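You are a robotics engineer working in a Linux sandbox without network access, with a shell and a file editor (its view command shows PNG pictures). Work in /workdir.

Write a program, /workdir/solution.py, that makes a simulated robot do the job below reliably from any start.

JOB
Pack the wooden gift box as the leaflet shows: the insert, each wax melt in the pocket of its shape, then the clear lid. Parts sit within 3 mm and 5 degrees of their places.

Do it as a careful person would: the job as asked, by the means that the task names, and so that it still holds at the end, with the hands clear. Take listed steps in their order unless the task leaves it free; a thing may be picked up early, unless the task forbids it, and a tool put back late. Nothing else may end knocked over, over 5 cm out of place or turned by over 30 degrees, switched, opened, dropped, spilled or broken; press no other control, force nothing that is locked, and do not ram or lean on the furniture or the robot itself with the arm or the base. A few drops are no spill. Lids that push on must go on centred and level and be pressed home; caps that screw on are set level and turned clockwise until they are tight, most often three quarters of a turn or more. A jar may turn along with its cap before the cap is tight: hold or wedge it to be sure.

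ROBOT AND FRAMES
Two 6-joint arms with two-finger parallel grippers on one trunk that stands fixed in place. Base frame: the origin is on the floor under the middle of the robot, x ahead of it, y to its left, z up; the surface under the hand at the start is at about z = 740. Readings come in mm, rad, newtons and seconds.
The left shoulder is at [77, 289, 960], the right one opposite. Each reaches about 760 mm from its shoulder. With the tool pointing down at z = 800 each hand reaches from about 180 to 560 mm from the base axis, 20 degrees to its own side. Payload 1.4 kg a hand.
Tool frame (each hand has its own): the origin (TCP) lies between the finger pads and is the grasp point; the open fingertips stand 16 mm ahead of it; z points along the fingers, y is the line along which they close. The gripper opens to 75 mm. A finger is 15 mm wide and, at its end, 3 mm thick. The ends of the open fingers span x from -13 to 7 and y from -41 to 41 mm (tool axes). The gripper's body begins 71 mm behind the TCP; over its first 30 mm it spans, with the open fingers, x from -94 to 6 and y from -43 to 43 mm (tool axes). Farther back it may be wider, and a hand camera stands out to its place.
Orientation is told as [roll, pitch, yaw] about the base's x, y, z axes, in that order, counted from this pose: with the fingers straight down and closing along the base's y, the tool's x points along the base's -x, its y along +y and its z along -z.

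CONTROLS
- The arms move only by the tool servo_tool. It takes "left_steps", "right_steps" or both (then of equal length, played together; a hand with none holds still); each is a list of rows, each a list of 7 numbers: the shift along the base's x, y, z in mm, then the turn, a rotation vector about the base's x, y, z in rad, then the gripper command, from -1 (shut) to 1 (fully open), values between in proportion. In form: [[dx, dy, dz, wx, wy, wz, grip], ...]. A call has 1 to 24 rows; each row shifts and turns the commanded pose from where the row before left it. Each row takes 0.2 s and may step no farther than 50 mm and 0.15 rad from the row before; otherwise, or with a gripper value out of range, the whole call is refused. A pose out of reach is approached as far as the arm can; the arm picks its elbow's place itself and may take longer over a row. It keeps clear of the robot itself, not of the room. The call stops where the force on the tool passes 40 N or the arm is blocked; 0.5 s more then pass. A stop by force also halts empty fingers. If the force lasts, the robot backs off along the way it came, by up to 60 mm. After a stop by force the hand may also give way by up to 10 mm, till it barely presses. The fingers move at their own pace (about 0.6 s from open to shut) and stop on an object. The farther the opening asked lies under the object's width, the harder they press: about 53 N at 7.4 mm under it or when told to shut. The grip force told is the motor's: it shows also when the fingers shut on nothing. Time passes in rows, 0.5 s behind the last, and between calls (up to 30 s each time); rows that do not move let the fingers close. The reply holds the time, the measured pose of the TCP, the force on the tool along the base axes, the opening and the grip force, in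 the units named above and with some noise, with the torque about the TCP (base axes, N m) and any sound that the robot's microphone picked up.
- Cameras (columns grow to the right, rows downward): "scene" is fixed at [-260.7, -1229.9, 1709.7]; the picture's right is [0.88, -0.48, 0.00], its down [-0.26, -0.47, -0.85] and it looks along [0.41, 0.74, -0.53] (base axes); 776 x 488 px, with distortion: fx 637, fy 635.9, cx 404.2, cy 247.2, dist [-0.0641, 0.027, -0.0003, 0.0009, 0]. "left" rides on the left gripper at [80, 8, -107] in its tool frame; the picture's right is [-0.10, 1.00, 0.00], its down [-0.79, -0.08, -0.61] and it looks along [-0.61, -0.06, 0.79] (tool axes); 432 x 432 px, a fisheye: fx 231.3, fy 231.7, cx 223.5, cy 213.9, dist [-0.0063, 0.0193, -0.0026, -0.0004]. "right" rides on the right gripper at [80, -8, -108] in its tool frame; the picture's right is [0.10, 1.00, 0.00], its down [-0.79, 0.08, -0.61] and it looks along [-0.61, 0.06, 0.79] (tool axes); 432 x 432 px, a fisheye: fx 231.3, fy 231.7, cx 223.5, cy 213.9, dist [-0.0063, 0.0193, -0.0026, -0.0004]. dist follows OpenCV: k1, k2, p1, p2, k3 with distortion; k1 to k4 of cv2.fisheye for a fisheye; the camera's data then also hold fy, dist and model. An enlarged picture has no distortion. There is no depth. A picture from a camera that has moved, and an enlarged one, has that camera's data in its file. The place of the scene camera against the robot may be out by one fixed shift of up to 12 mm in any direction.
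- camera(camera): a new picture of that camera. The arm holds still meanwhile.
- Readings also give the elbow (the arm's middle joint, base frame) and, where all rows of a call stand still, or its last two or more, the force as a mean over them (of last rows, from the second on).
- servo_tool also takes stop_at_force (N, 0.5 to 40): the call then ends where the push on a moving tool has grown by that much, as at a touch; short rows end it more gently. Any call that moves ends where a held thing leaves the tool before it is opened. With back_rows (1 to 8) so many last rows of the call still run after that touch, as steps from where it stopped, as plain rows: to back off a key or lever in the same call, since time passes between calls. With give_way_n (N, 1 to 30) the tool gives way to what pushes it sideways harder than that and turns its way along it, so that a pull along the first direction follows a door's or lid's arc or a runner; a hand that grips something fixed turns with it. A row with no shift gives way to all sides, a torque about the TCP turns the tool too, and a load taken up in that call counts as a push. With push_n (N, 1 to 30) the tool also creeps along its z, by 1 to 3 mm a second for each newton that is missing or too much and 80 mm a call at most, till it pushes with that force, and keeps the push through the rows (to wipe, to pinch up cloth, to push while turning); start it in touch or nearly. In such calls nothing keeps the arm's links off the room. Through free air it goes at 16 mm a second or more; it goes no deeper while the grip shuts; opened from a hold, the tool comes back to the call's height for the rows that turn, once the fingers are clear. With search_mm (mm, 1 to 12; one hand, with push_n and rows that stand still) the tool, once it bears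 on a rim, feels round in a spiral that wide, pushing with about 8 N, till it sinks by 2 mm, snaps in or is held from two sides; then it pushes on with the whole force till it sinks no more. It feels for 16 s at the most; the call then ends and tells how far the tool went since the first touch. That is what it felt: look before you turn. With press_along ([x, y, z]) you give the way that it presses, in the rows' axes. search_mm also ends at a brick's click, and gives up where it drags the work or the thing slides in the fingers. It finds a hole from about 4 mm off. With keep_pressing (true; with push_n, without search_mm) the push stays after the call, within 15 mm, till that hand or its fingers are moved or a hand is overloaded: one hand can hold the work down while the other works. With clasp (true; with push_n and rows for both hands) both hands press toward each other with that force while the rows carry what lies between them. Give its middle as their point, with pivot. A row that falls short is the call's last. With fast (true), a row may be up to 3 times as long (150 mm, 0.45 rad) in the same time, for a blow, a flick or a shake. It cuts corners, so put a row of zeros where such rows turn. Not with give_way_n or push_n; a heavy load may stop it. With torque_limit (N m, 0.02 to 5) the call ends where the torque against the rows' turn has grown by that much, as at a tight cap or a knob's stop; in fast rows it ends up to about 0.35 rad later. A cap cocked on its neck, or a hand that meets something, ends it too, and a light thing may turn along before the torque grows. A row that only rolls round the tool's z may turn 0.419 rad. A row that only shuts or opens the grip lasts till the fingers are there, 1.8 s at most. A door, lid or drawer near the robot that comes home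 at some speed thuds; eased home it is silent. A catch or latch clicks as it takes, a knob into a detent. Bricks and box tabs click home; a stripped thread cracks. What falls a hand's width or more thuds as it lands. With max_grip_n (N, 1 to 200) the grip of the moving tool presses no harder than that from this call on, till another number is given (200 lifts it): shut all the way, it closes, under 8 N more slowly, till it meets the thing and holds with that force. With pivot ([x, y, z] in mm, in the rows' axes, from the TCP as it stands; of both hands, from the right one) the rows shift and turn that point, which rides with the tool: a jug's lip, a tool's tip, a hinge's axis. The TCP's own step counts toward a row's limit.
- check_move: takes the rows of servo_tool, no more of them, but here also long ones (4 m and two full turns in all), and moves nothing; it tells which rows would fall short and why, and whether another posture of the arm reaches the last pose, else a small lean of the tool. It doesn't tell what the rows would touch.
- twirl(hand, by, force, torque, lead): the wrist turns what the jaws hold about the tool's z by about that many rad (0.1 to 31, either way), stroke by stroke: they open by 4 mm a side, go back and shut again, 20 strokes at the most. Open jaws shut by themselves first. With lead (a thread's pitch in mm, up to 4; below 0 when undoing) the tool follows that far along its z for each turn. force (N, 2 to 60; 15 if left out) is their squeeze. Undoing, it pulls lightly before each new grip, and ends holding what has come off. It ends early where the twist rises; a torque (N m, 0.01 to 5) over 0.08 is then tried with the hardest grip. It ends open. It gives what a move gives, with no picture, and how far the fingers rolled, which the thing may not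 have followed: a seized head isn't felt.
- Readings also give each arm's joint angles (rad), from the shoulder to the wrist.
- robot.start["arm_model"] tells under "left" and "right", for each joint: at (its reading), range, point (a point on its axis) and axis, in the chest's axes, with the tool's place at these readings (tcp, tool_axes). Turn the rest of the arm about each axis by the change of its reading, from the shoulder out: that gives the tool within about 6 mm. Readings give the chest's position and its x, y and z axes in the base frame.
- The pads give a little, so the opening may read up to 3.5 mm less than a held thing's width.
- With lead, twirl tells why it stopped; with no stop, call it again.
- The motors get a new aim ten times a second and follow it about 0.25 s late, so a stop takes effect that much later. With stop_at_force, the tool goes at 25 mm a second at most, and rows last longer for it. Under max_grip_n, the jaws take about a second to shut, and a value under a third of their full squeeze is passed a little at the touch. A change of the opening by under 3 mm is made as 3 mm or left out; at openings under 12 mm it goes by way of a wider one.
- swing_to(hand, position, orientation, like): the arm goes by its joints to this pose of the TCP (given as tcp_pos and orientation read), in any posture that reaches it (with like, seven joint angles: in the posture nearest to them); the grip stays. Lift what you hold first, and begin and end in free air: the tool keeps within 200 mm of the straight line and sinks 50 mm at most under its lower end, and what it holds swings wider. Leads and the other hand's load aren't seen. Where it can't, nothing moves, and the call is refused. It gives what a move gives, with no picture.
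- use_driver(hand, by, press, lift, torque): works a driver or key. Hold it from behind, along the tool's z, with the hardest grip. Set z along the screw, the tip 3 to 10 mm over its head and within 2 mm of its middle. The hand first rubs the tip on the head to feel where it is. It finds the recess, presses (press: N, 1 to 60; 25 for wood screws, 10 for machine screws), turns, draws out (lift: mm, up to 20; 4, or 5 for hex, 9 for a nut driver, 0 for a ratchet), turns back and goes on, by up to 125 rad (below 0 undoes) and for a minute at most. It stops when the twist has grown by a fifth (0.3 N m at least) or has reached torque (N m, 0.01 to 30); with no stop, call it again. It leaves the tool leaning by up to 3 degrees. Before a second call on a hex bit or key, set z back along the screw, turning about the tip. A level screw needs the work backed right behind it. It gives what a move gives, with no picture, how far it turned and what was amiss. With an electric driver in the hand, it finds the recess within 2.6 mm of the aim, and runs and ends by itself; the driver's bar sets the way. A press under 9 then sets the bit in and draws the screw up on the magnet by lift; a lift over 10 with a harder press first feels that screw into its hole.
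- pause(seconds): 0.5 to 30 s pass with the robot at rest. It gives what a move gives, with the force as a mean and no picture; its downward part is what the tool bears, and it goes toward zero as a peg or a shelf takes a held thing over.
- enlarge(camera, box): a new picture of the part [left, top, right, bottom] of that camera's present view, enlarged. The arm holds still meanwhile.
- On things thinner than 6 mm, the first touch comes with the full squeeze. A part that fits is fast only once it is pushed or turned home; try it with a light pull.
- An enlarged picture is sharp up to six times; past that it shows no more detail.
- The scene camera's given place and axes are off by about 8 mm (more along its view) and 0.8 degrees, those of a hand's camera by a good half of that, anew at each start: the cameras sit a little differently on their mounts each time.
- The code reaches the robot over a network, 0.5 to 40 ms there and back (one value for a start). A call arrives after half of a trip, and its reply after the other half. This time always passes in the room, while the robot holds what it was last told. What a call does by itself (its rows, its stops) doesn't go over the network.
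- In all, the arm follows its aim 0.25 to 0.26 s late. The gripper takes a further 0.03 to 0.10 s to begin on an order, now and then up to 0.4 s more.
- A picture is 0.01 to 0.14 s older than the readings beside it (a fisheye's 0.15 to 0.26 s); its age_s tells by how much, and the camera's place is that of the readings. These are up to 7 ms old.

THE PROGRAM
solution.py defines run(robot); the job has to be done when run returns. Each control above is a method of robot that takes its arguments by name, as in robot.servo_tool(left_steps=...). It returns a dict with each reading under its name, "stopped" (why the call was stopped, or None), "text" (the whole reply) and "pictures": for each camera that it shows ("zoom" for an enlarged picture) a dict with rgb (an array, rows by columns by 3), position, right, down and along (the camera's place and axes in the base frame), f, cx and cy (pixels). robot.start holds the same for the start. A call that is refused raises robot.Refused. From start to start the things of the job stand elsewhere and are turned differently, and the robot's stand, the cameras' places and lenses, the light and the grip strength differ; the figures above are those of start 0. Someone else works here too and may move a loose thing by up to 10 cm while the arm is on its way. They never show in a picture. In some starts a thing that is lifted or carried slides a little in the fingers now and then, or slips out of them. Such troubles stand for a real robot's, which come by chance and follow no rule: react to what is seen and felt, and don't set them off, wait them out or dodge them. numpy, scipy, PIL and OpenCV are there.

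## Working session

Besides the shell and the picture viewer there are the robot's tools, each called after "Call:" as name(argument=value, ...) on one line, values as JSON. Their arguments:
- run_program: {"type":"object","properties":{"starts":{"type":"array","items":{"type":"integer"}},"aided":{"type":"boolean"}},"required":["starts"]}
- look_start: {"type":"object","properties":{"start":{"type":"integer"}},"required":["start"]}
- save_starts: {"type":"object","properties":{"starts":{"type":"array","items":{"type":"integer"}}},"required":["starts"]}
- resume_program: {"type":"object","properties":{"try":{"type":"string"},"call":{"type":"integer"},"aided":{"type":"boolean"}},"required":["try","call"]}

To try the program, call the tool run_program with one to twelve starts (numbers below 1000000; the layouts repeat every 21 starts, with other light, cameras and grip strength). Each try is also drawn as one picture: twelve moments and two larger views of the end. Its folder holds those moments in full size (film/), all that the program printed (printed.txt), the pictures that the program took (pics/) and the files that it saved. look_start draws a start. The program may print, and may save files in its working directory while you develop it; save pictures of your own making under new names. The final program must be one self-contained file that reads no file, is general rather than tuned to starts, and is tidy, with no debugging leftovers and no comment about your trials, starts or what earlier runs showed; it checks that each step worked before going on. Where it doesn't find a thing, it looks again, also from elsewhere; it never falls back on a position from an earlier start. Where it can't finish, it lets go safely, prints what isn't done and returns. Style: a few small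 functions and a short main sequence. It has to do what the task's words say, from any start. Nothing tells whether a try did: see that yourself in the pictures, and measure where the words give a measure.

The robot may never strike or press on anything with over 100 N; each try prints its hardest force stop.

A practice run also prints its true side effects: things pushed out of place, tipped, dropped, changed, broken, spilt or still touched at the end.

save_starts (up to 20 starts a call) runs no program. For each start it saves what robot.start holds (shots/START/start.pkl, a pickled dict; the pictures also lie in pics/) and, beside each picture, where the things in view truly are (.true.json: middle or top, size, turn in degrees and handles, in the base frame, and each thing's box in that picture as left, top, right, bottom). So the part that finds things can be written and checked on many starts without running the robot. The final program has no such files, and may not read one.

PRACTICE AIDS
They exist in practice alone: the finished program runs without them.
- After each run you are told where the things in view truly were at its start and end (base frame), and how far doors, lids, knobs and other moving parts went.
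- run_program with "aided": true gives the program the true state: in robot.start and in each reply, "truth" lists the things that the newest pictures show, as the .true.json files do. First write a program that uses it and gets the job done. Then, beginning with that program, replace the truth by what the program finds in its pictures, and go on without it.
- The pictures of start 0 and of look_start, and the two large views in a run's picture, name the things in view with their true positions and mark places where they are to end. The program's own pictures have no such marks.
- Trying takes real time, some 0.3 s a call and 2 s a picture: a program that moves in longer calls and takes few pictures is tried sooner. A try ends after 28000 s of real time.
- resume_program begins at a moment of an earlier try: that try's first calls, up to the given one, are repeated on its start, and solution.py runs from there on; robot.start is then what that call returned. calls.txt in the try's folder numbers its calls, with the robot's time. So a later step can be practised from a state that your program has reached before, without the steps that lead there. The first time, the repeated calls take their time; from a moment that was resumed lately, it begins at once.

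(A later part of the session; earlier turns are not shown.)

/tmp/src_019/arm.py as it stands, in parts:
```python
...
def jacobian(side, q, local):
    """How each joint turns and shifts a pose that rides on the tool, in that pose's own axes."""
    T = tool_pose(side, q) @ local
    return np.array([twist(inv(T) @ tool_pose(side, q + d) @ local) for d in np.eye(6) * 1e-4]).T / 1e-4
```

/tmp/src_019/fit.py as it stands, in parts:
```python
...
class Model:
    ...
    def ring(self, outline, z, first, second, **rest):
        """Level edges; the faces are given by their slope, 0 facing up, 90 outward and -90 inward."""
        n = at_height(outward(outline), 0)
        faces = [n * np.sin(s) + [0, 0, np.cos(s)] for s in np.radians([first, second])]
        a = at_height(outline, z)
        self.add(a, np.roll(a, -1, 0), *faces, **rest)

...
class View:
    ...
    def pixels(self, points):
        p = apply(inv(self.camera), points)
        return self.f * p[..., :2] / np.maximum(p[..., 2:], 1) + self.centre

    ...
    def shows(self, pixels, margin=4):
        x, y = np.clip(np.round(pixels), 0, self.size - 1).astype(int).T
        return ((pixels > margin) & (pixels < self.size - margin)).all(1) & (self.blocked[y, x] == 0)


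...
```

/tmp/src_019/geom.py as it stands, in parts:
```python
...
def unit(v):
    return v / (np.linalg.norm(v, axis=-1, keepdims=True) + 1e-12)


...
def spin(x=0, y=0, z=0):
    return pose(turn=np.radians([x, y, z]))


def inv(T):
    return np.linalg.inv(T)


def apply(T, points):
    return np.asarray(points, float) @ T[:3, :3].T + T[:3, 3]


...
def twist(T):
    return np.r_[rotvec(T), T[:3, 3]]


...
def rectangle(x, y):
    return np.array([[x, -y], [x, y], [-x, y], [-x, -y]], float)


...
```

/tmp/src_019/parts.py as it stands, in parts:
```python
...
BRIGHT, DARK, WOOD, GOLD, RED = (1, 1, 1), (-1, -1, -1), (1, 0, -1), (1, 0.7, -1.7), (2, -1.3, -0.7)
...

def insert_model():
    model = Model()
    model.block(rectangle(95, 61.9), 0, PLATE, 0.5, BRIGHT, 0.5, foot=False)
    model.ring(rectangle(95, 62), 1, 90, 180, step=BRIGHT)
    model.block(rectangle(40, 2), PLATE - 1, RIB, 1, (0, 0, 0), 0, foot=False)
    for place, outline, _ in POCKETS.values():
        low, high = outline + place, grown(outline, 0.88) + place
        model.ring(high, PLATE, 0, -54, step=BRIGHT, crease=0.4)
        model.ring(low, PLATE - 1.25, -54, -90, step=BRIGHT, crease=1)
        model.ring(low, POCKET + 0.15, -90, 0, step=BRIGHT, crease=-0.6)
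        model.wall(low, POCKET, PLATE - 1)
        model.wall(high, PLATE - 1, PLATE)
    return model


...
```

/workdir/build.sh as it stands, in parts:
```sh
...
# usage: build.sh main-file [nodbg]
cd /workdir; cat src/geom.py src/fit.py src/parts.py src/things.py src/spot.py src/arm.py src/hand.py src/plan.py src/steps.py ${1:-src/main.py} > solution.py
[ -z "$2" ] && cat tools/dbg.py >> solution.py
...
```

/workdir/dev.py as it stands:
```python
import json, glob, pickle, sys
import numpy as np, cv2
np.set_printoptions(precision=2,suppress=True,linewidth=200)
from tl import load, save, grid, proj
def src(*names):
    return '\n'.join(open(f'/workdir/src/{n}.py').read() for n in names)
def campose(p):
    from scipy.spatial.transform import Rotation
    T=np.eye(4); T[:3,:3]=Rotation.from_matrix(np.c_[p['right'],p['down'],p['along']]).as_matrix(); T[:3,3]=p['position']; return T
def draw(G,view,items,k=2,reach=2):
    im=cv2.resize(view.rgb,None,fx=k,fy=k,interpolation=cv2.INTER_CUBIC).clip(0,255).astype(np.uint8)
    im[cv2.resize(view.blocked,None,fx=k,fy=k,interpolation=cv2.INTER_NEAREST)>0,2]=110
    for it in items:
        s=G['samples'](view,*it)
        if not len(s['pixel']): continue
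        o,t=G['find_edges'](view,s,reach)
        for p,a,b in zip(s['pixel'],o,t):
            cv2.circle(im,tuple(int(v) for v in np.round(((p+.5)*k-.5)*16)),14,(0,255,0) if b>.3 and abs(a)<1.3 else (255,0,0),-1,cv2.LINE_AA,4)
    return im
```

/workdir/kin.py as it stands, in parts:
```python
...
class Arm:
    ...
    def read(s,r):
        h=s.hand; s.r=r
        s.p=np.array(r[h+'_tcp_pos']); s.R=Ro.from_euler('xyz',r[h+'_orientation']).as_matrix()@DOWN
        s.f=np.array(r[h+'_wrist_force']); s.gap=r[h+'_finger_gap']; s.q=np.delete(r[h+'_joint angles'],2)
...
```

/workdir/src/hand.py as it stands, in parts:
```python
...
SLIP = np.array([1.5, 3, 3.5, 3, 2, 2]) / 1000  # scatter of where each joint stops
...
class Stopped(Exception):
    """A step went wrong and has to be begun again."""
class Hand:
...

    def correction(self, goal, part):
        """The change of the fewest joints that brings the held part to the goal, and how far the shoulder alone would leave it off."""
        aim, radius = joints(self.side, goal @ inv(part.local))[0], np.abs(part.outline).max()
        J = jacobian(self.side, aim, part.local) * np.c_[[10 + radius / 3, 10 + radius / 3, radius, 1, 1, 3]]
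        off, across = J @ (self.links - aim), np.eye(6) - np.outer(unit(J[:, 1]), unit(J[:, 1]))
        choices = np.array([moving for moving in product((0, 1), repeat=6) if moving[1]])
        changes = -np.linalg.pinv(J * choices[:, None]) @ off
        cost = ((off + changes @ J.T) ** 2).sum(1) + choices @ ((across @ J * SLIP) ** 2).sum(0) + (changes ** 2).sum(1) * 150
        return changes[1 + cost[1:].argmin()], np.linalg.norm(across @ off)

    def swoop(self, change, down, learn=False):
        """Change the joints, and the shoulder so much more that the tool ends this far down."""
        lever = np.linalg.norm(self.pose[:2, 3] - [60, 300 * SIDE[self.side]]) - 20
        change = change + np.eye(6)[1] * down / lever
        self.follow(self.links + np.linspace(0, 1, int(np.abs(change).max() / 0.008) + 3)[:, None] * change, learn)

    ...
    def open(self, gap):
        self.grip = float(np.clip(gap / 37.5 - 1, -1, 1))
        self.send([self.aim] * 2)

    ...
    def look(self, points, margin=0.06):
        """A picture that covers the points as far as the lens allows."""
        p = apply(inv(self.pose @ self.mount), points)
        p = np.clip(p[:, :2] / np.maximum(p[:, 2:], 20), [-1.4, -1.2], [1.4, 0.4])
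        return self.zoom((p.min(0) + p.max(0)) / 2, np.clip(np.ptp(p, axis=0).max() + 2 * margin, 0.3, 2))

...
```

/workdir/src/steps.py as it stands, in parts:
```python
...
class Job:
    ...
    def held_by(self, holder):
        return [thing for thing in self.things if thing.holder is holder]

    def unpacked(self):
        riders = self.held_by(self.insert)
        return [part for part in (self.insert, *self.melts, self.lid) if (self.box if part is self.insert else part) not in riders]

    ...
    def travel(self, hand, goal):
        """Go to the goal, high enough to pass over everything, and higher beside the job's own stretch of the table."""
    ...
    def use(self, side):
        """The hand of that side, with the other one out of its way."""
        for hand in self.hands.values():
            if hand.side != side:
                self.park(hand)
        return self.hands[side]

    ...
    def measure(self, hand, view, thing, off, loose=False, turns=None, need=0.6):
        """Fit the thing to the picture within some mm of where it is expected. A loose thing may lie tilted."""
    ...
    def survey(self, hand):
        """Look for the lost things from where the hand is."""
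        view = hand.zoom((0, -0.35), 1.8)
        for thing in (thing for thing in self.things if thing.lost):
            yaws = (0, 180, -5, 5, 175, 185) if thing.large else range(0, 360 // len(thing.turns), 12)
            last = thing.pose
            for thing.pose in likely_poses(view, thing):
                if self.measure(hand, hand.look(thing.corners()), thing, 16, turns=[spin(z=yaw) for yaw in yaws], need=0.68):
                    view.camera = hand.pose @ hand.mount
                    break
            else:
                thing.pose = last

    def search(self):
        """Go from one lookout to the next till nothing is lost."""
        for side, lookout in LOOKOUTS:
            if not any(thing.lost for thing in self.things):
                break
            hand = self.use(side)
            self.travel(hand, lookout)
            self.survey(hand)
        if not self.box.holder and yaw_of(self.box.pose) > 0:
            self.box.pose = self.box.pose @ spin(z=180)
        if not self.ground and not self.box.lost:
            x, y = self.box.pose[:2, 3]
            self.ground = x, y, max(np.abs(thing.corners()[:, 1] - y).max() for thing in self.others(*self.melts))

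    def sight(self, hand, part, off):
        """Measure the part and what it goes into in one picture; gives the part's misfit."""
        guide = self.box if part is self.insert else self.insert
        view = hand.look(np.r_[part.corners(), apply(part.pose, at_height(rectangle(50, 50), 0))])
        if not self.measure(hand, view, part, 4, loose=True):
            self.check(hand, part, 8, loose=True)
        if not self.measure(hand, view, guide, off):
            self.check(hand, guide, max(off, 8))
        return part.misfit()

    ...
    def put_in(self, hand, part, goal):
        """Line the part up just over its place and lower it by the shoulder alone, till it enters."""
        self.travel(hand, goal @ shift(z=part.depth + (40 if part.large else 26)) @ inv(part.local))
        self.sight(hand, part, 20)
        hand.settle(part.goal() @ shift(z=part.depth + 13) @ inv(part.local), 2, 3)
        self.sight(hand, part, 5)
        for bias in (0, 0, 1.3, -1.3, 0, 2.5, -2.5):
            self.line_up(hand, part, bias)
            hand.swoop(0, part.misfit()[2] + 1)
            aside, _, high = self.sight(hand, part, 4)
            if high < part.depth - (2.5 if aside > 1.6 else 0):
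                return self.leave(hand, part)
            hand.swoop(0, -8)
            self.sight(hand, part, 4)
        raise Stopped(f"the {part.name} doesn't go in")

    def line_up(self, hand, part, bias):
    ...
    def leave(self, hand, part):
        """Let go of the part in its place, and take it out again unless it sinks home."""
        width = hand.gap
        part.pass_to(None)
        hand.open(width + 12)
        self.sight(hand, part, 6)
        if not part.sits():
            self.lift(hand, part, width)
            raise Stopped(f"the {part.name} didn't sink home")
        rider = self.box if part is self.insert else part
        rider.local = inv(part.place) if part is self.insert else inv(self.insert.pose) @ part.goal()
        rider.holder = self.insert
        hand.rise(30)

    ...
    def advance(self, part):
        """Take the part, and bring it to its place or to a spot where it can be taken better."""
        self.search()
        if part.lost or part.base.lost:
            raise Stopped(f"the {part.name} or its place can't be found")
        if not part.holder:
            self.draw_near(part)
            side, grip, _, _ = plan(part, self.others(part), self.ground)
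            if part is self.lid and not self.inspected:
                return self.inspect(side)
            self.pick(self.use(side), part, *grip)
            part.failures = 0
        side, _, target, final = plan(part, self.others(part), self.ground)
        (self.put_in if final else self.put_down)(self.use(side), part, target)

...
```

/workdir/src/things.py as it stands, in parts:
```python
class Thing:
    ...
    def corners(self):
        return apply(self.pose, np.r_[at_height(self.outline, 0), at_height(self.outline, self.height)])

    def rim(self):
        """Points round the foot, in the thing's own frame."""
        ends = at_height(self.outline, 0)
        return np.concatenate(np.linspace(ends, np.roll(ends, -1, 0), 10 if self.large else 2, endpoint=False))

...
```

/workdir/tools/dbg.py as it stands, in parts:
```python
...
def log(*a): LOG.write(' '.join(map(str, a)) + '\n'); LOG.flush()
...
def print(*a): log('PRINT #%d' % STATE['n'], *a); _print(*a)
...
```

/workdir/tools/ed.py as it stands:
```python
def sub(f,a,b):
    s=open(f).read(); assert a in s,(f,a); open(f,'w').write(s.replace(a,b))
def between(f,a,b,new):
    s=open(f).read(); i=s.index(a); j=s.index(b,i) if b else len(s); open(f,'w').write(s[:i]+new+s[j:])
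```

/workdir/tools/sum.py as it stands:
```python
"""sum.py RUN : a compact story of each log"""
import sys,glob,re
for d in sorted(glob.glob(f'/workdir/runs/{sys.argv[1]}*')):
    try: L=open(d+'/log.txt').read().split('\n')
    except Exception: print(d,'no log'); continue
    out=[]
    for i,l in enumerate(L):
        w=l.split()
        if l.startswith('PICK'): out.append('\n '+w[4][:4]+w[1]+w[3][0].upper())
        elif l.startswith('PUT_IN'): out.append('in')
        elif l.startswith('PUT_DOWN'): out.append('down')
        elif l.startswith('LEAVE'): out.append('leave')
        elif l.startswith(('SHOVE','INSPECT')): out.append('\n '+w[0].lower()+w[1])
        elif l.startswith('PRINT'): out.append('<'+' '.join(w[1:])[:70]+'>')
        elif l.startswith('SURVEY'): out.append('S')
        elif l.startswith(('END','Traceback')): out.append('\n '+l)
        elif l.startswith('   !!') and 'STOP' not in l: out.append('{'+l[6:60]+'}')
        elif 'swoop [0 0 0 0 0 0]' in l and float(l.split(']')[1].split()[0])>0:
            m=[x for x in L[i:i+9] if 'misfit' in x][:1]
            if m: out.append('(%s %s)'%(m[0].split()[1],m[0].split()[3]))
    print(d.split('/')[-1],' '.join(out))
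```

```bash
cd /workdir; python3 tools/sum.py 020; cut -c1-150 runs/020_start1/log.txt | sed -n '/^PICK/,$p' | grep -v 'swoop' | head -60
```

```text
020_start1 S S S 
 inse#30R in (1.2 15.8) (1.7 16.6) (4.0 17.0) (2.8 18.2) (3.5 18.0) (6.1 18.6) (2.8 17.8) <#106 the insert doesn't go in> <#108 the insert or its place is out of reach> <#110 the insert or its place is out of reach> {right hand out of reach, approached as far as the arm } <#112 the insert or its place is out of reach> <#113 the insert or its place is out of reach> <#114 the insert or its place is out of reach> <#115 the insert or its place is out of reach> <#116 the insert or its place is out of reach> <#117 the insert or its place is out of reach> <#118 the insert or its place is out of reach> <#121 not done: insert> <#121 not done: star> <#121 not done: hexagon> <#121 not done: heart> <#121 not done: triangle> <#121 not done: square> <#121 not done: drop> <#121 not done: lid> 
 END calls 121 sim 170 cpu 32
020_start3 S S S S 
 inse#34R in (2.5 12.3) (2.0 4.3) leave 
 star#73R in (0.7 4.9) leave 
 hexa#105R in (1.7 7.3) (2.5 7.2) (1.6 7.3) (3.4 7.1) (2.6 7.0) (0.6 5.9) leave 
 hear#218R in (2.0 4.3) leave 
 tria#249R in (0.9 0.1) leave 
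 squa#285R in (3.2 3.5) leave 
 drop#322L in (0.3 4.0) leave 
 inspect#370 
 lid#380L in (2.1 11.0) (4.4 12.8) (1.6 0.7) leave 
 END calls 435 sim 622 cpu 87
PICK #30 t32 right insert  
  #34 insert ok 0.92(4) f294 [ 519.8 -269.2  740.3] yaw 1.4 tilt 0.1 true [515.0, -271.0] z740.0 yaw -2.0 tilt 0
  settle x2 [0.2 0.4 0.9] 0.2deg F [-0.2 -0.5  1.8]
  #37 insert ok 0.94(2) f295 [ 520.3 -268.   740. ] yaw 1.8 tilt 0.0 true [515.0, -271.0] z740.0 yaw -2.0 tilt 0
  settle x5 [ 1.  -0.6  0.2] 0.3deg F [ 4.1 -0.1 -1.6]
  #43 insert ok 0.95(2) f266 [ 520.2 -268.7  740. ] yaw 1.2 tilt 0.1 true [515.0, -271.0] z740.0 yaw -2.0 tilt 0
  settle x5 [ 0.4 -0.4  0.4] 0.1deg F [ 0.4  0.2 -0.4]
  #49 insert ok 0.93(2) f266 [ 521.2 -268.6  740. ] yaw 1.4 tilt 0.1 true [514.0, -271.0] z740.0 yaw -2.0 tilt 0
  shut gap 30.6 43.9
  #52 insert ok 0.96(2) f265 [ 516.2 -268.5  759.9] yaw 2.3 tilt 0.7 true [511.0, -270.0] z760.0 yaw -1.0 tilt 0
 plan right width 31 lean 1 head 91>87 
PUT_IN #52 t68 right insert 
  #55 insert ok 0.95(2) f261 [ 536.4 -119.8  796.9] yaw -2.1 tilt 0.5 true [532.0, -121.0] z797.0 yaw -6.0 tilt 1
  #55 box ok 0.61(9) f261 [ 554.3 -105.7  739.9] yaw 3.2 tilt 0.0 true [518.0, -75.0] z740.0 yaw -90.0 tilt 0
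  misfit 32.9 50.9 52.8 [-18.4 -13.2  51.8] [-0.4  0.3 -5.4]
  settle x2 [ 0.7  0.6 -0.9] 0.2deg F [-9.2 -3.6  0.8]
  #58 insert ok 0.95(2) f261 [ 554.9 -104.9  770. ] yaw 3.4 tilt 0.2 true [551.0, -107.0] z768.0 yaw 0.0 tilt 1
  #58 box ok 0.61(9) f261 [ 553.6 -105.8  739.9] yaw 3.0 tilt 0.1 true [518.0, -75.0] z740.0 yaw -90.0 tilt 0
  misfit 1.9 24.7 26.0 [ 1.4  0.  25.3] [-0.3 -0.2  0.4]
  #60 insert ok 0.94(2) f261 [ 556.3 -104.5  765.9] yaw 3.1 tilt 0.4 true [552.0, -105.0] z763.0 yaw 0.0 tilt 1
  #60 box ok 0.61(7) f261 [ 552.9 -107.7  740. ] yaw 3.3 tilt 0.1 true [518.0, -75.0] z740.0 yaw -90.0 tilt 0
  misfit 4.1 19.1 20.3 [ 2.8  2.2 19.7] [-0.2 -0.2 -0.3]
  #62 insert ok 0.94(2) f261 [ 556.1 -105.1  766.2] yaw 3.1 tilt 0.4 true [552.0, -105.0] z763.0 yaw 0.0 tilt 1
  #62 box ok 0.63(7) f261 [ 552.8 -107.6  740. ] yaw 3.3 tilt 0.1 true [518.0, -75.0] z740.0 yaw -90.0 tilt 0
  misfit 4.0 19.5 21.0 [ 3.   1.8 20.2] [-0.3 -0.2 -0.2]
  #64 insert ok 0.93(2) f261 [ 553.8 -106.4  759.6] yaw 3.1 tilt 0.4 true [550.0, -107.0] z758.0 yaw 0.0 tilt 0
  #64 box ok 0.61(7) f261 [ 552.9 -107.   739.7] yaw 3.2 tilt 0.1 true [518.0, -75.0] z740.0 yaw -90.0 tilt 0
  misfit 1.2 14.1 15.8 [ 1.   0.2 15. ] [-0.5  0.2 -0.1]
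  #66 insert ok 0.94(2) f261 [ 555.3 -106.2  764.8] yaw 3.1 tilt 0.3 true [551.0, -106.0] z762.0 yaw 0.0 tilt 1
  #66 box ok 0.63(7) f261 [ 552.8 -107.5  739.8] yaw 3.2 tilt 0.1 true [518.0, -75.0] z740.0 yaw -90.0 tilt 0
  misfit 3.2 19.1 20.8 [ 2.9  1.  19.9] [-0.3 -0.3 -0.1]
  #68 insert ok 0.93(2) f261 [ 554.1 -107.   760.9] yaw 3.1 tilt 0.4 true [550.0, -107.0] z758.0 yaw 0.0 tilt 0
  #68 box ok 0.63(7) f261 [ 552.5 -107.1  739.8] yaw 3.2 tilt 0.1 true [518.0, -75.0] z740.0 yaw -90.0 tilt 0
  misfit 1.7 15.2 16.6 [ 1.6 -0.1 15.9] [-0.4  0.1 -0.1]
  #70 insert ok 0.94(2) f262 [ 555.2 -106.6  766.3] yaw 3.1 tilt 0.3 true [551.0, -106.0] z761.0 yaw 0.0 tilt 1
  #70 box ok 0.64(7) f262 [ 552.4 -106.9  739.9] yaw 3.2 tilt 0.0 true [518.0, -75.0] z740.0 yaw -90.0 tilt 0
  misfit 3.2 20.2 21.8 [ 3.1  0.1 21. ] [-0.3 -0.3 -0.1]
  #72 insert ok 0.94(2) f262 [ 556.2 -104.4  766.8] yaw 3.0 tilt 0.6 true [552.0, -103.0] z760.0 yaw 0.0 tilt 1
  #72 box ok 0.71(7) f262 [ 552.1 -108.5  740.1] yaw 3.1 tilt 0.0 true [518.0, -75.0] z740.0 yaw -90.0 tilt 0
  misfit 6.1 19.2 21.6 [ 4.7  3.7 20.4] [ 0.2 -0.6 -0.1]
  #74 insert ok 0.94(2) f262 [ 556.2 -104.8  761.8] yaw 3.2 tilt 0.5 true [551.0, -104.0] z757.0 yaw 0.0 tilt 1
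  #74 box ok 0.68(7) f262 [ 553.6 -107.7  740. ] yaw 3.1 tilt 0.0 true [518.0, -75.0] z740.0 yaw -90.0 tilt 0
  misfit 4.0 15.1 17.0 [ 2.7  2.9 16.1] [-0.3 -0.4  0. ]
  #76 insert ok 0.93(2) f260 [ 557.5 -104.2  767. ] yaw 3.2 tilt 0.9 true [552.0, -103.0] z760.0 yaw 0.0 tilt 1
  #76 box ok 0.68(7) f260 [ 553.2 -107.7  739.9] yaw 3.1 tilt 0.0 true [518.0, -75.0] z740.0 yaw -90.0 tilt 0
  misfit 5.7 19.8 23.1 [ 4.5  3.2 21.5] [-0.2 -0.9  0.1]
  #78 insert ok 0.94(2) f260 [ 556.9 -106.8  766.3] yaw 3.0 tilt 0.6 true [551.0, -108.0] z759.0 yaw -1.0 tilt 0
  #78 box ok 0.64(7) f260 [ 552.8 -104.2  739.9] yaw 3.5 tilt 0.0 true [518.0, -75.0] z740.0 yaw -90.0 tilt 0
  misfit 5.8 19.4 21.9 [ 4.1 -2.8 20.7] [-0.3 -0.6 -0.5]
  #80 insert ok 0.94(2) f260 [ 555.  -104.6  765.2] yaw 3.5 tilt 0.4 true [550.0, -105.0] z758.0 yaw 0.0 tilt 1
  #80 box ok 0.67(7) f260 [ 553.  -104.9  740. ] yaw 3.3 tilt 0.1 true [518.0, -75.0] z740.0 yaw -90.0 tilt 0
  misfit 2.6 18.4 20.0 [ 2.2  0.4 19.2] [ 0.5 -0.2  0.3]
  #82 insert ok 0.94(2) f260 [ 554.7 -104.7  763.6] yaw 3.6 tilt 0.1 true [549.0, -105.0] z758.0 yaw 1.0 tilt 0
  #82 box ok 0.64(7) f260 [ 552.9 -105.2  739.9] yaw 3.1 tilt 0.0 true [518.0, -75.0] z740.0 yaw -90.0 tilt 0
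  misfit 2.8 17.6 18.2 [ 1.9  0.4 17.9] [-0.  -0.2  0.5]
  #84 insert ok 0.93(2) f260 [ 555.7 -104.7  765.4] yaw 3.7 tilt 0.3 true [551.0, -105.0] z759.0 yaw 1.0 tilt 0
  #84 box ok 0.65(7) f260 [ 552.7 -105.7  740. ] yaw 3.1 tilt 0.0 true [518.0, -75.0] z740.0 yaw -90.0 tilt 0
  misfit 4.2 19.1 20.4 [ 3.1  0.8 19.8] [-0.1 -0.4  0.6]
  #86 insert ok 0.93(2) f260 [ 555.  -105.2  763. ] yaw 3.7 tilt 0.2 true [550.0, -105.0] z758.0 yaw 1.0 tilt 0
  #86 box ok 0.63(7) f260 [ 552.9 -106.   739.9] yaw 3.1 tilt 0.0 true [518.0, -75.0] z740.0 yaw -90.0 tilt 0
```

```bash
cd /workdir && cut -c1-150 runs/020_start1/log.txt | sed -n '1,/^PICK/p' | head -40
```

```text
fingers left 0.90 [-1.   0.3 -1.1]
fingers right 1.00 [ 0.1 -0.1 -0.5]
  #7 box FAIL 0.15(8) f461 [528. -28. 740.] yaw 140.0 tilt 0.0 true [518.0, -75.0] z740.0 yaw -90.0 tilt 0
  #8 lid ok 0.92(6) f426 [492.5 140.3 740. ] yaw 173.7 tilt 0.0 true [498.0, 144.0] z740.0 yaw -5.0 tilt 0
  #9 star ok 0.92(2) f965 [380.1  17.1 739.8] yaw 52.1 tilt 0.1 true [388.0, 18.0] z740.0 yaw 54.0 tilt 0
  #10 hexagon FAIL 0.16(4) f1409 [ 560. -132.  740.] yaw 0.0 tilt 0.0 true [343.0, 131.0] z740.0 yaw 179.0 tilt 0
  #11 hexagon FAIL 0.24(2) f1245 [452.  16. 740.] yaw 0.0 tilt 0.0 true [343.0, 131.0] z740.0 yaw 179.0 tilt 0
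  #12 hexagon FAIL 0.13(2) f1406 [564.  12. 740.] yaw 0.0 tilt 0.0 true [343.0, 131.0] z740.0 yaw 179.0 tilt 0
  #13 heart FAIL 0.12(2) f1291 [468. 312. 740.] yaw 0.0 tilt 0.0 true [311.0, 11.0] z740.0 yaw -24.0 tilt 0
  #14 heart FAIL 0.19(2) f1364 [532. 372. 740.] yaw 0.0 tilt 0.0 true [311.0, 11.0] z740.0 yaw -24.0 tilt 0
  #15 heart FAIL 0.48(7) f1432 [532. 128. 740.] yaw 0.0 tilt 0.0 true [311.0, 11.0] z740.0 yaw -24.0 tilt 0
SURVEY #15 lost ['box', 'insert', 'hexagon', 'heart', 'triangle', 'square', 'drop'] left [-0.  -2.3 -1.  13.9 -5.9 -2.3]
  #18 box FAIL 0.25(4) f514 [456. -72. 740.] yaw 120.0 tilt 0.0 true [518.0, -75.0] z740.0 yaw -90.0 tilt 0
  #19 box ok 0.76(11) f606 [ 538.8 -118.   740. ] yaw 177.8 tilt 0.0 true [518.0, -75.0] z740.0 yaw -90.0 tilt 0
  #20 hexagon ok 0.90(2) f1432 [338.3 130.  740.1] yaw -3.5 tilt 0.1 true [343.0, 131.0] z740.0 yaw 179.0 tilt 0
  #21 heart ok 0.76(7) f1352 [301.6  11.8 740. ] yaw -25.8 tilt 0.0 true [311.0, 11.0] z740.0 yaw -24.0 tilt 0
  #22 drop ok 0.91(2) f1374 [ 359.9 -100.1  739.8] yaw 15.7 tilt 0.0 true [372.0, -93.0] z740.0 yaw 18.0 tilt 0
SURVEY #22 lost ['insert', 'triangle', 'square'] left [  0.   -2.6  -0.8  14.1 -11.1   4.2]
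  #27 insert FAIL 0.17(8) f559 [ 612. -436.  740.] yaw 0.0 tilt 0.0 true [515.0, -271.0] z740.0 yaw -2.0 tilt 0
  #28 insert ok 0.87(6) f515 [ 522.9 -269.9  740.1] yaw 0.8 tilt 0.0 true [515.0, -271.0] z740.0 yaw -2.0 tilt 0
  #29 triangle ok 0.95(2) f1116 [ 371.1 -218.5  740. ] yaw 89.2 tilt 0.1 true [362.0, -212.0] z740.0 yaw 86.0 tilt 0
  #30 square ok 0.96(2) f939 [ 376.  -296.6  739.5] yaw 66.9 tilt 0.0 true [366.0, -290.0] z740.0 yaw 154.0 tilt 0
SURVEY #30 lost [] right [ -0.   -4.2  -4.3  -5.4 -12.7  -4.1]
 plan right width 31 lean 0 head 91>88 
PICK #30 t32 right insert  
```

```bash
cd /workdir && cat > tools/desc.py <<'E'
"""desc.py RUN [name]: misfits before and after each descent, and when seated"""
import sys,glob
for d in sorted(glob.glob(f'/workdir/runs/{sys.argv[1]}*')):
    L=open(d+'/log.txt').read().split('\n'); name=''; plan=''
    for i,l in enumerate(L):
        if l.startswith(' plan'): plan=l[6:]
        if l.startswith('PUT_IN'):
            name=l.split()[4]
            if len(sys.argv)<3 or name in sys.argv[2:]: print(d[-10:],name,plan)
        if len(sys.argv)>2 and name not in sys.argv[2:]: continue
        nxt=[x for x in L[i:i+9] if 'misfit' in x][:1]
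        if 'swoop [0 0 0 0 0 0]' in l and float(l.split(']')[1].split()[0])>0:
            prev=[x for x in L[max(0,i-4):i] if 'misfit' in x][-1:]
            print('   ',prev[0][9:] if prev else '', '|',l.split('did')[1].split('off')[0].replace('  ',' '),'|',nxt[0][9:] if nxt else '')
        if l.startswith('LEAVE') and nxt: print('    seated',nxt[0][9:])
E
python3 tools/desc.py 020_start3
```

```text
020_start3 insert right width 30 lean 15 head 90>2 
    2.6 15.0 16.9 [-2.   1.4 15.9] [ 0.7 -0.1  0.1] |  [ 0 7 0 -2 0 0]  | 2.5 10.5 12.3 [-1.8  1.5 11.4] [ 0.2 -0.4  0.1]
    2.4 14.9 16.3 [-1.5  1.6 15.6] [ 0.2 -0.3  0.1] |  [ 0 26 0 0 0 0]  | 2.0 0.2 4.3 [ 1.  -1.3  2.2] [-0.5 -0.9  0.2]
    seated 3.0 -2.3 -0.6 [ 1.4 -2.4 -1.5] [-0.7  0.1  0.1]
020_start3 star right width 35 lean 22 head 18>22 
    4.6 15.2 16.5 [ 3.8 -2.2 15.8] [-1.7 -1.1 -0.8] |  [ 0 23 0 -2 0 0]  | 0.7 3.7 4.9 [-0.3  0.3  4.3] [-0.1 -1.7  0.8]
    seated 1.6 0.3 0.3 [-1.1  0.7  0.3] [-0.  -0.   0.9]
020_start3 hexagon right width 33 lean 24 head 66>31 
    0.4 10.6 12.6 [ 0.2  0.3 11.6] [ 2.5 -1.7 -0.2] |  [ 0 10 0 0 0 0]  | 1.7 5.8 7.3 [-0.9 -1.3  6.5] [ 1.9 -1.1  0.6]
    0.4 10.8 12.9 [-0.2 -0.2 11.9] [ 2.3 -1.9 -0.5] |  [ 0 11 0 0 0 0]  | 2.5 5.9 7.2 [-1.4 -2.   6.5] [ 1.7 -1.1  0.4]
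    2.5 14.0 16.3 [ 0.8  2.3 15.2] [ 2.8 -1.8  0. ] |  [ 0 15 0 0 0 0]  | 1.6 5.8 7.3 [-1.1 -0.7  6.6] [ 1.9 -1.   1. ]
    2.1 10.6 12.6 [-0.9 -1.8 11.6] [ 1.9 -2.4 -0.2] |  [ 0 12 -1 0 0 0]  | 3.4 5.9 7.1 [-1.7 -2.5  6.5] [ 1.3 -1.3  1.1]
    0.6 13.3 15.5 [ 0.4  0.3 14.4] [ 2.1 -2.6  0.3] |  [ 0 15 0 0 0 0]  | 2.6 5.7 7.0 [-1.1 -1.8  6.4] [ 1.4 -1.5  1.8]
    2.4 12.7 14.8 [ 1.6  1.8 13.7] [ 2.2 -2.6 -0.1] |  [ 0 17 0 0 0 0]  | 0.6 4.6 5.9 [0.4 0.2 5.3] [ 1.2 -1.5  0.4]
    seated 2.5 -0.9 -0.3 [ 1.5  1.1 -0.6] [ 0.6 -0.7  1.8]
020_start3 heart right width 32 lean 33 head -67>46 
    2.5 12.2 12.3 [-1.2  1.8 12.3] [-0.2 -0.1  0.8] |  [ 0 14 0 0 0 0]  | 2.0 3.1 4.3 [ 1.1 -1.5  3.8] [-0.5  1.9  0.4]
    seated 0.9 -0.8 0.6 [-0.4 -0.7  0. ] [-1.9  1.5 -0. ]
020_start3 triangle right width 32 lean 9 head 24>31 
    3.6 12.7 14.2 [ 3.6  0.3 13.5] [ 0.3 -2.2  0.3] |  [ 0 32 -6 2 0 0]  | 0.9 -0.5 0.1 [-0.4  0.7 -0.2] [ 0.6 -0.6  0.5]
    seated 1.1 -1.2 -0.1 [-0.1  0.7 -0.6] [ 1.2 -1.4  1. ]
020_start3 square right width 32 lean 16 head -14>0 
    2.9 11.7 12.6 [ 0.7 -2.2 12.2] [ 0.3 -1.3 -1.6] |  [ 0 19 0 -2 0 0]  | 3.2 2.5 3.5 [-1.2  1.1  3. ] [ 1.1 -0.8 -4.2]
    seated 0.6 -0.6 0.0 [-0.5 -0.  -0.3] [-0.7 -0.4 -0.5]
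020_start3 drop left width 27 lean 11 head -47>-13 
    3.1 13.0 13.3 [ 2.1  2.2 13.1] [ 0.   0.6 -0.3] |  [ 0 22 0 -7 0 0]  | 0.3 3.0 4.0 [ 0.  -0.2  3.5] [-0.5  1.9 -0.4]
    seated 0.6 -0.6 -0.2 [-0.5  0.1 -0.4] [0.6 0.6 0.2]
020_start3 lid left width 18 lean 27 head 4>-87 
    2.6 14.1 14.9 [ 1.3  1.8 14.5] [-0.1  0.1 -0.2] |  [ 0 13 0 -1 0 0]  | 2.1 8.2 11.0 [1.4 1.2 9.6] [-0.7  0.3 -0.1]
    5.0 19.4 23.2 [ 2.6  4.1 21.3] [ 0.6 -0.7  0.1] |  [ 0 22 -9 -4 0 0]  | 4.4 11.6 12.8 [ 2.3  3.6 12.2] [ 0.1 -0.3  0.1]
    4.6 17.1 21.8 [ 2.7  3.5 19.4] [ 0.7 -0.8  0.1] |  [ 0 35 6 -7 0 0]  | 1.6 -0.9 0.7 [-0.6 -1.4 -0.1] [-0.6 -0.   0. ]
    seated 1.1 -2.8 1.0 [-0.5 -0.2 -0.9] [ 1.3 -0.1  0.2]
```

```bash
cd /workdir && sed -n '/^PUT_IN.*hexagon/,/^LEAVE/p' runs/020_start3/log.txt | grep -E 'swoop|misfit|settle' | head -48 | cut -c1-110
```

```text
  misfit 3.0 31.5 31.8 [-0.9 -2.8 31.6] [-0.4  0.2 -0.2]
  settle x2 [-0.3 -1.  -0. ] 0.2deg F [-10.5  -6.   -0.1]
  misfit 1.4 20.2 20.8 [-0.4 -1.2 20.5] [ 1.  -0.1  0.3]
    swoop [  0  29   0 -26   0   7] -7.5 did [  0  25  -7 -16   0  12] off 6.3
    swoop [ 0 10 -5  0  0 -5] -7.5 did [  0  -1 -14  -1   0  -2] off 1.1
    swoop [ 0 11 10  0  0 -3] -7.5 did [ 0 -4  8  0  0  0] off 2.0
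  misfit 5.3 13.2 15.5 [ 2.6  4.5 14.3] [ 3.1 -1.5  0.3]
    swoop [ 0  4 19  0  0 -3] -7.5 did [ 0 -9 25 -4  0  0] off 3.6
  misfit 0.4 10.6 12.6 [ 0.2  0.3 11.6] [ 2.5 -1.7 -0.2]
    swoop [0 0 0 0 0 0] 13.6 did [ 0 10  0  0  0  0] off 1.0
  misfit 1.7 5.8 7.3 [-0.9 -1.3  6.5] [ 1.9 -1.1  0.6]
    swoop [0 0 0 0 0 0] -8.0 did [ 0 -3 -1  0  0  0] off 1.0
  misfit 0.6 9.0 10.9 [ 0.2 -0.1  9.9] [ 2.2 -1.9 -1.1]
    swoop [0 5 4 0 0 0] -7.5 did [ 0 -3  0  0  0  0] off 1.1
    swoop [0 8 4 0 0 0] -7.5 did [ 0 -2  0  0  0  0] off 1.1
    swoop [ 0 10  4  0  0  0] -7.5 did [0 0 0 0 0 0] off 1.1
    swoop [ 0 10  4  0  0  0] -7.5 did [ 0 -2  0  0  0  0] off 1.1
    swoop [ 0 12  4  0  0  0] -7.5 did [0 0 0 0 0 0] off 1.1
    swoop [ 0 12  4  0  0  0] -7.5 did [ 0 -1  3  0  0  0] off 1.1
    swoop [ 0 14  0  0  0  2] -7.5 did [0 0 0 0 0 0] off 0.8
    swoop [ 0 14  0  0  0  2] -7.5 did [0 0 0 0 0 0] off 0.8
  misfit 0.4 10.8 12.9 [-0.2 -0.2 11.9] [ 2.3 -1.9 -0.5]
    swoop [0 0 0 0 0 0] 13.9 did [ 0 11  0  0  0  0] off 0.7
  misfit 2.5 5.9 7.2 [-1.4 -2.   6.5] [ 1.7 -1.1  0.4]
    swoop [0 0 0 0 0 0] -8.0 did [  0 -13   0   0   0   0] off 0.7
  misfit 0.6 12.3 14.5 [ 0.1  0.4 13.4] [ 2.6 -2.  -0.5]
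    swoop [ 0 14  0  0  0 -2] -7.5 did [0 0 0 0 0 0] off 0.8
    swoop [ 0 14  0  0  0 -2] -7.5 did [0 0 0 0 0 0] off 0.8
    swoop [ 0 14  0  0  0 -2] -7.5 did [0 0 0 0 0 0] off 0.8
    swoop [ 0 14  0  0  0 -2] -7.5 did [0 0 0 0 0 0] off 0.8
    swoop [ 0 14  0  0  0 -2] -7.5 did [0 0 0 0 0 0] off 0.8
    swoop [ 0 14  0  0  0 -2] -7.5 did [0 0 1 0 0 0] off 0.8
    swoop [ 0 13  0  0  0 -2] -7.5 did [0 0 0 0 0 0] off 0.9
    swoop [ 0 13  0  0  0 -2] -7.5 did [0 0 0 0 0 0] off 0.9
  misfit 0.7 13.1 15.2 [-0.   0.4 14.1] [ 2.2 -2.5 -0.8]
    swoop [ 0 18 -5  0  0 -5] -7.5 did [ 0  0 -4  0  0  0] off 1.2
  misfit 2.5 14.0 16.3 [ 0.8  2.3 15.2] [ 2.8 -1.8  0. ]
    swoop [0 0 0 0 0 0] 17.3 did [ 0 15  0  0  0  0] off 0.9
  misfit 1.6 5.8 7.3 [-1.1 -0.7  6.6] [ 1.9 -1.   1. ]
    swoop [0 0 0 0 0 0] -8.0 did [ 0 -8  0  0  0  0] off 0.9
  misfit 1.0 11.4 13.3 [ 0.1  0.8 12.3] [ 2.1 -2.1 -0.6]
    swoop [ 0  8  7  0  0 -8] -7.5 did [ 0 -2  0  0  0 -9] off 1.5
    swoop [ 0 10  7  0  0  0] -7.5 did [ 0 -5  8  0  0  0] off 1.4
  misfit 2.1 10.6 12.6 [-0.9 -1.8 11.6] [ 1.9 -2.4 -0.2]
    swoop [0 0 0 0 0 0] 13.6 did [ 0 12 -1  0  0  0] off 0.9
  misfit 3.4 5.9 7.1 [-1.7 -2.5  6.5] [ 1.3 -1.3  1.1]
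    swoop [0 0 0 0 0 0] -8.0 did [  0 -12   0   0   0   0] off 0.9
  misfit 0.6 11.6 13.6 [-0.3 -0.4 12.6] [ 2.  -2.3  0. ]
```

```bash
cd /workdir && grep -A3 '^LEAVE' runs/020_start3/log.txt | sed -n '1,4p;36,40p' | cut -c1-140; sed -n '/^INSPECT/,/^PICK/p' runs/020_start3/log.txt | cut -c1-140; python3 show.py 020_start3 big $(grep -A1 '^LEAVE' runs/020_start3/log.txt | grep -E '  #[0-9]+ (insert|lid)' | sed 's/ *#\([0-9]*\).*/\1/')
```

```text
LEAVE #70 t99 right insert
  #72 insert ok 0.90(2) f238 [521.  -24.3 744.3] yaw -88.9 tilt 0.9 true [517.0, -26.0] z746.0 yaw -90.0 tilt 0
  #72 box ok 0.97(2) f238 [523.3 -22.8 739.8] yaw -89.1 tilt 0.2 true [517.0, -25.0] z740.0 yaw -90.0 tilt 0
  misfit 3.0 -2.3 -0.6 [ 1.4 -2.4 -1.5] [-0.7  0.1  0.1]
LEAVE #429 t609 left lid
  #431 lid ok 0.84(7) f213 [504.6 -22.2 745.1] yaw -88.0 tilt 1.2 true [516.0, -25.0] z746.0 yaw -90.0 tilt 0
  #431 insert ok 0.75(7) f213 [503.7 -23.7 746. ] yaw -88.2 tilt 0.1 true [515.0, -26.0] z746.0 yaw -90.0 tilt 0
  misfit 1.1 -2.8 1.0 [-0.5 -0.2 -0.9] [ 1.3 -0.1  0.2]
INSPECT #370 t526 
  #372 insert ok 0.80(9) f235 [503.3 -21.7 746.1] yaw -87.1 tilt 0.0 true [515.0, -26.0] z746.0 yaw -90.0 tilt 0
  #373 insert ok 0.87(2) f296 [502.2 -20.8 745.9] yaw -87.4 tilt 0.1 true [515.0, -26.0] z746.0 yaw -90.0 tilt 0
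  #374 box ok 0.95(2) f239 [503.5 -19.8 739.6] yaw -87.5 tilt 0.4 true [516.0, -25.0] z740.0 yaw -90.0 tilt 0
  #375 star ok 0.95(2) f1345 [536.2 -81.2 750.1] yaw 57.2 tilt 0.3 true [549.0, -88.0] z750.0 yaw -89.0 tilt 0
  #376 hexagon ok 0.84(7) f1331 [535.7 -19.4 748.9] yaw -25.5 tilt 0.3 true [548.0, -26.0] z750.0 yaw -88.0 tilt 0
  #377 heart ok 0.65(7) f1304 [531.3  42.4 748.9] yaw -87.8 tilt 0.4 true [546.0, 35.0] z750.0 yaw -90.0 tilt 0
  #378 triangle ok 0.85(2) f1030 [473.7 -85.  747.8] yaw 33.0 tilt 1.3 true [486.0, -88.0] z750.0 yaw -90.0 tilt 0
  #379 square ok 0.94(2) f968 [470.9 -22.2 748. ] yaw 91.5 tilt 0.9 true [483.0, -26.0] z750.0 yaw 89.0 tilt 0
  #380 drop ok 0.95(2) f884 [467.5  41.3 748.3] yaw -87.2 tilt 1.0 true [485.0, 37.0] z750.0 yaw -90.0 tilt 0
 plan left width 18 lean 27 head 3>-88 
PICK #380 t529 left lid  
```

View /workdir/v/f.png

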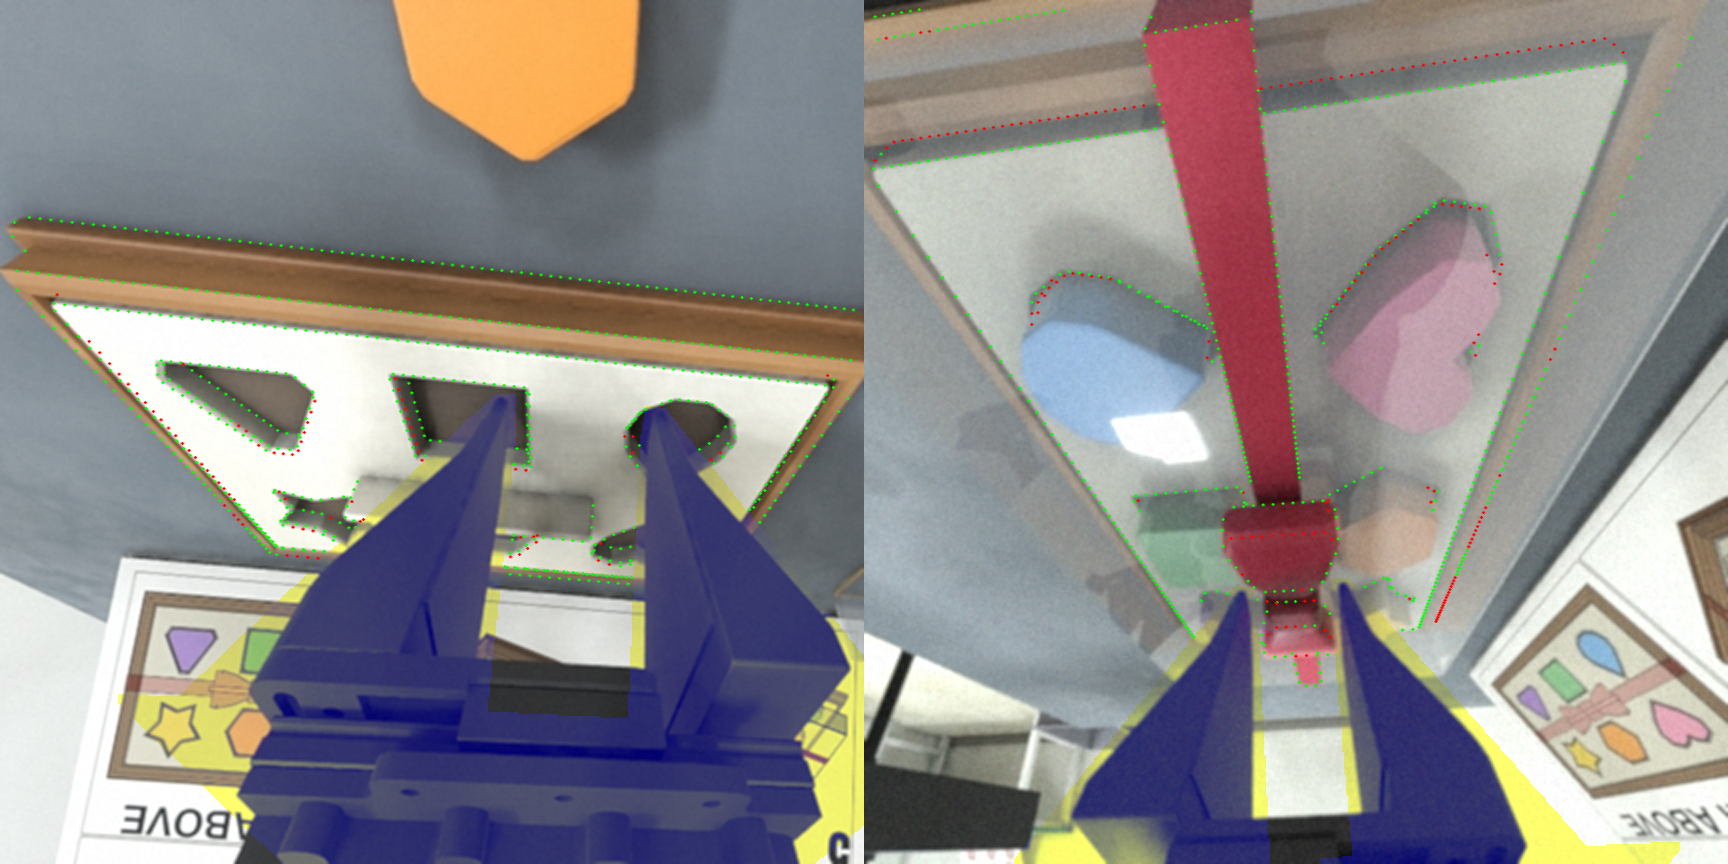

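```bash
cd /workdir && PYTHONPATH=tools python3 - <<'E'
from ed import *
between('src/hand.py','    def correction(','    def swoop(','''    def correction(self, goal, part):
        """The change of the fewest joints that brings the held part to the goal, and how much nearer than by the shoulder alone."""
        radius = np.abs(part.outline).max()
        weights = np.array([10 + radius / 3, 10 + radius / 3, radius, 1, 1, 3])
        J, need = jacobian(self.side, self.links, part.local) * weights[:, None], twist(inv(part.pose) @ goal) * weights
        across = J - np.outer(unit(J[:, 1]), unit(J[:, 1]) @ J)
        choices = np.array([moving for moving in product((0, 1), repeat=6) if moving[1]])
        changes = np.linalg.pinv(J * choices[:, None]) @ need
        left = ((need - changes @ J.T) ** 2).sum(1)
        best = 1 + (left + choices @ ((across * SLIP) ** 2).sum(0) + (changes ** 2).sum(1) * 150)[1:].argmin()
        return changes[best], np.sqrt(max(0, left[0] - left[best]))

''')
sub('src/parts.py','''def insert_model():''','''def insert_model(boxed=False):''')
sub('src/parts.py','''    model.ring(rectangle(95, 62), 1, 90, 180, step=BRIGHT)
''','''    if not boxed:
        model.ring(rectangle(95, 62), 1, 90, 180, step=BRIGHT)
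''')
sub('src/steps.py','''        rider.holder = self.insert
''','''        rider.holder, self.insert.model = self.insert, insert_model(boxed=True)
''')
sub('src/steps.py','''                if self.measure(hand, hand.look(thing.corners()), thing, 16, turns=[spin(z=yaw) for yaw in yaws], need=0.68):
                    view.camera = hand.pose @ hand.mount
                    break
            else:
                thing.pose = last
''','''                close = hand.look(thing.corners())
                seen = self.measure(hand, close, thing, 16, turns=[spin(z=yaw) for yaw in yaws], need=0.68)
                view.camera = hand.pose @ hand.mount
                if seen and close.shows(close.pixels(apply(thing.pose, thing.rim()))).mean() > 0.8:
                    break
            else:
                thing.pose, thing.lost = last, True
''')
sub('src/steps.py','''            hand = self.use(side)
            self.travel(hand, lookout)
            self.survey(hand)
''','''            if not any(thing.large for thing in self.held_by(self.hands[side])):
                self.travel(self.use(side), lookout)
                self.survey(self.hands[side])
''')
sub('src/steps.py','''        raise Stopped(f"the {part.name} doesn't go in")
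''','''        self.guide(part).lost = True
        raise Stopped(f"the {part.name} doesn't go in")
''')
sub('src/steps.py','''        guide = self.box if part is self.insert else self.insert
        view = hand.look(np.r_''','''        guide = self.guide(part)
        view = hand.look(np.r_''')
sub('src/steps.py','''    def unpacked(self):
''','''    def guide(self, part):
        """The thing by which the part's place is seen."""
        return self.box if part is self.insert else self.insert

    def unpacked(self):
''')
sub('src/steps.py','part.lost or part.base.lost','part.lost or self.guide(part).lost')
E
./build.sh
```

```text
(no output)
```

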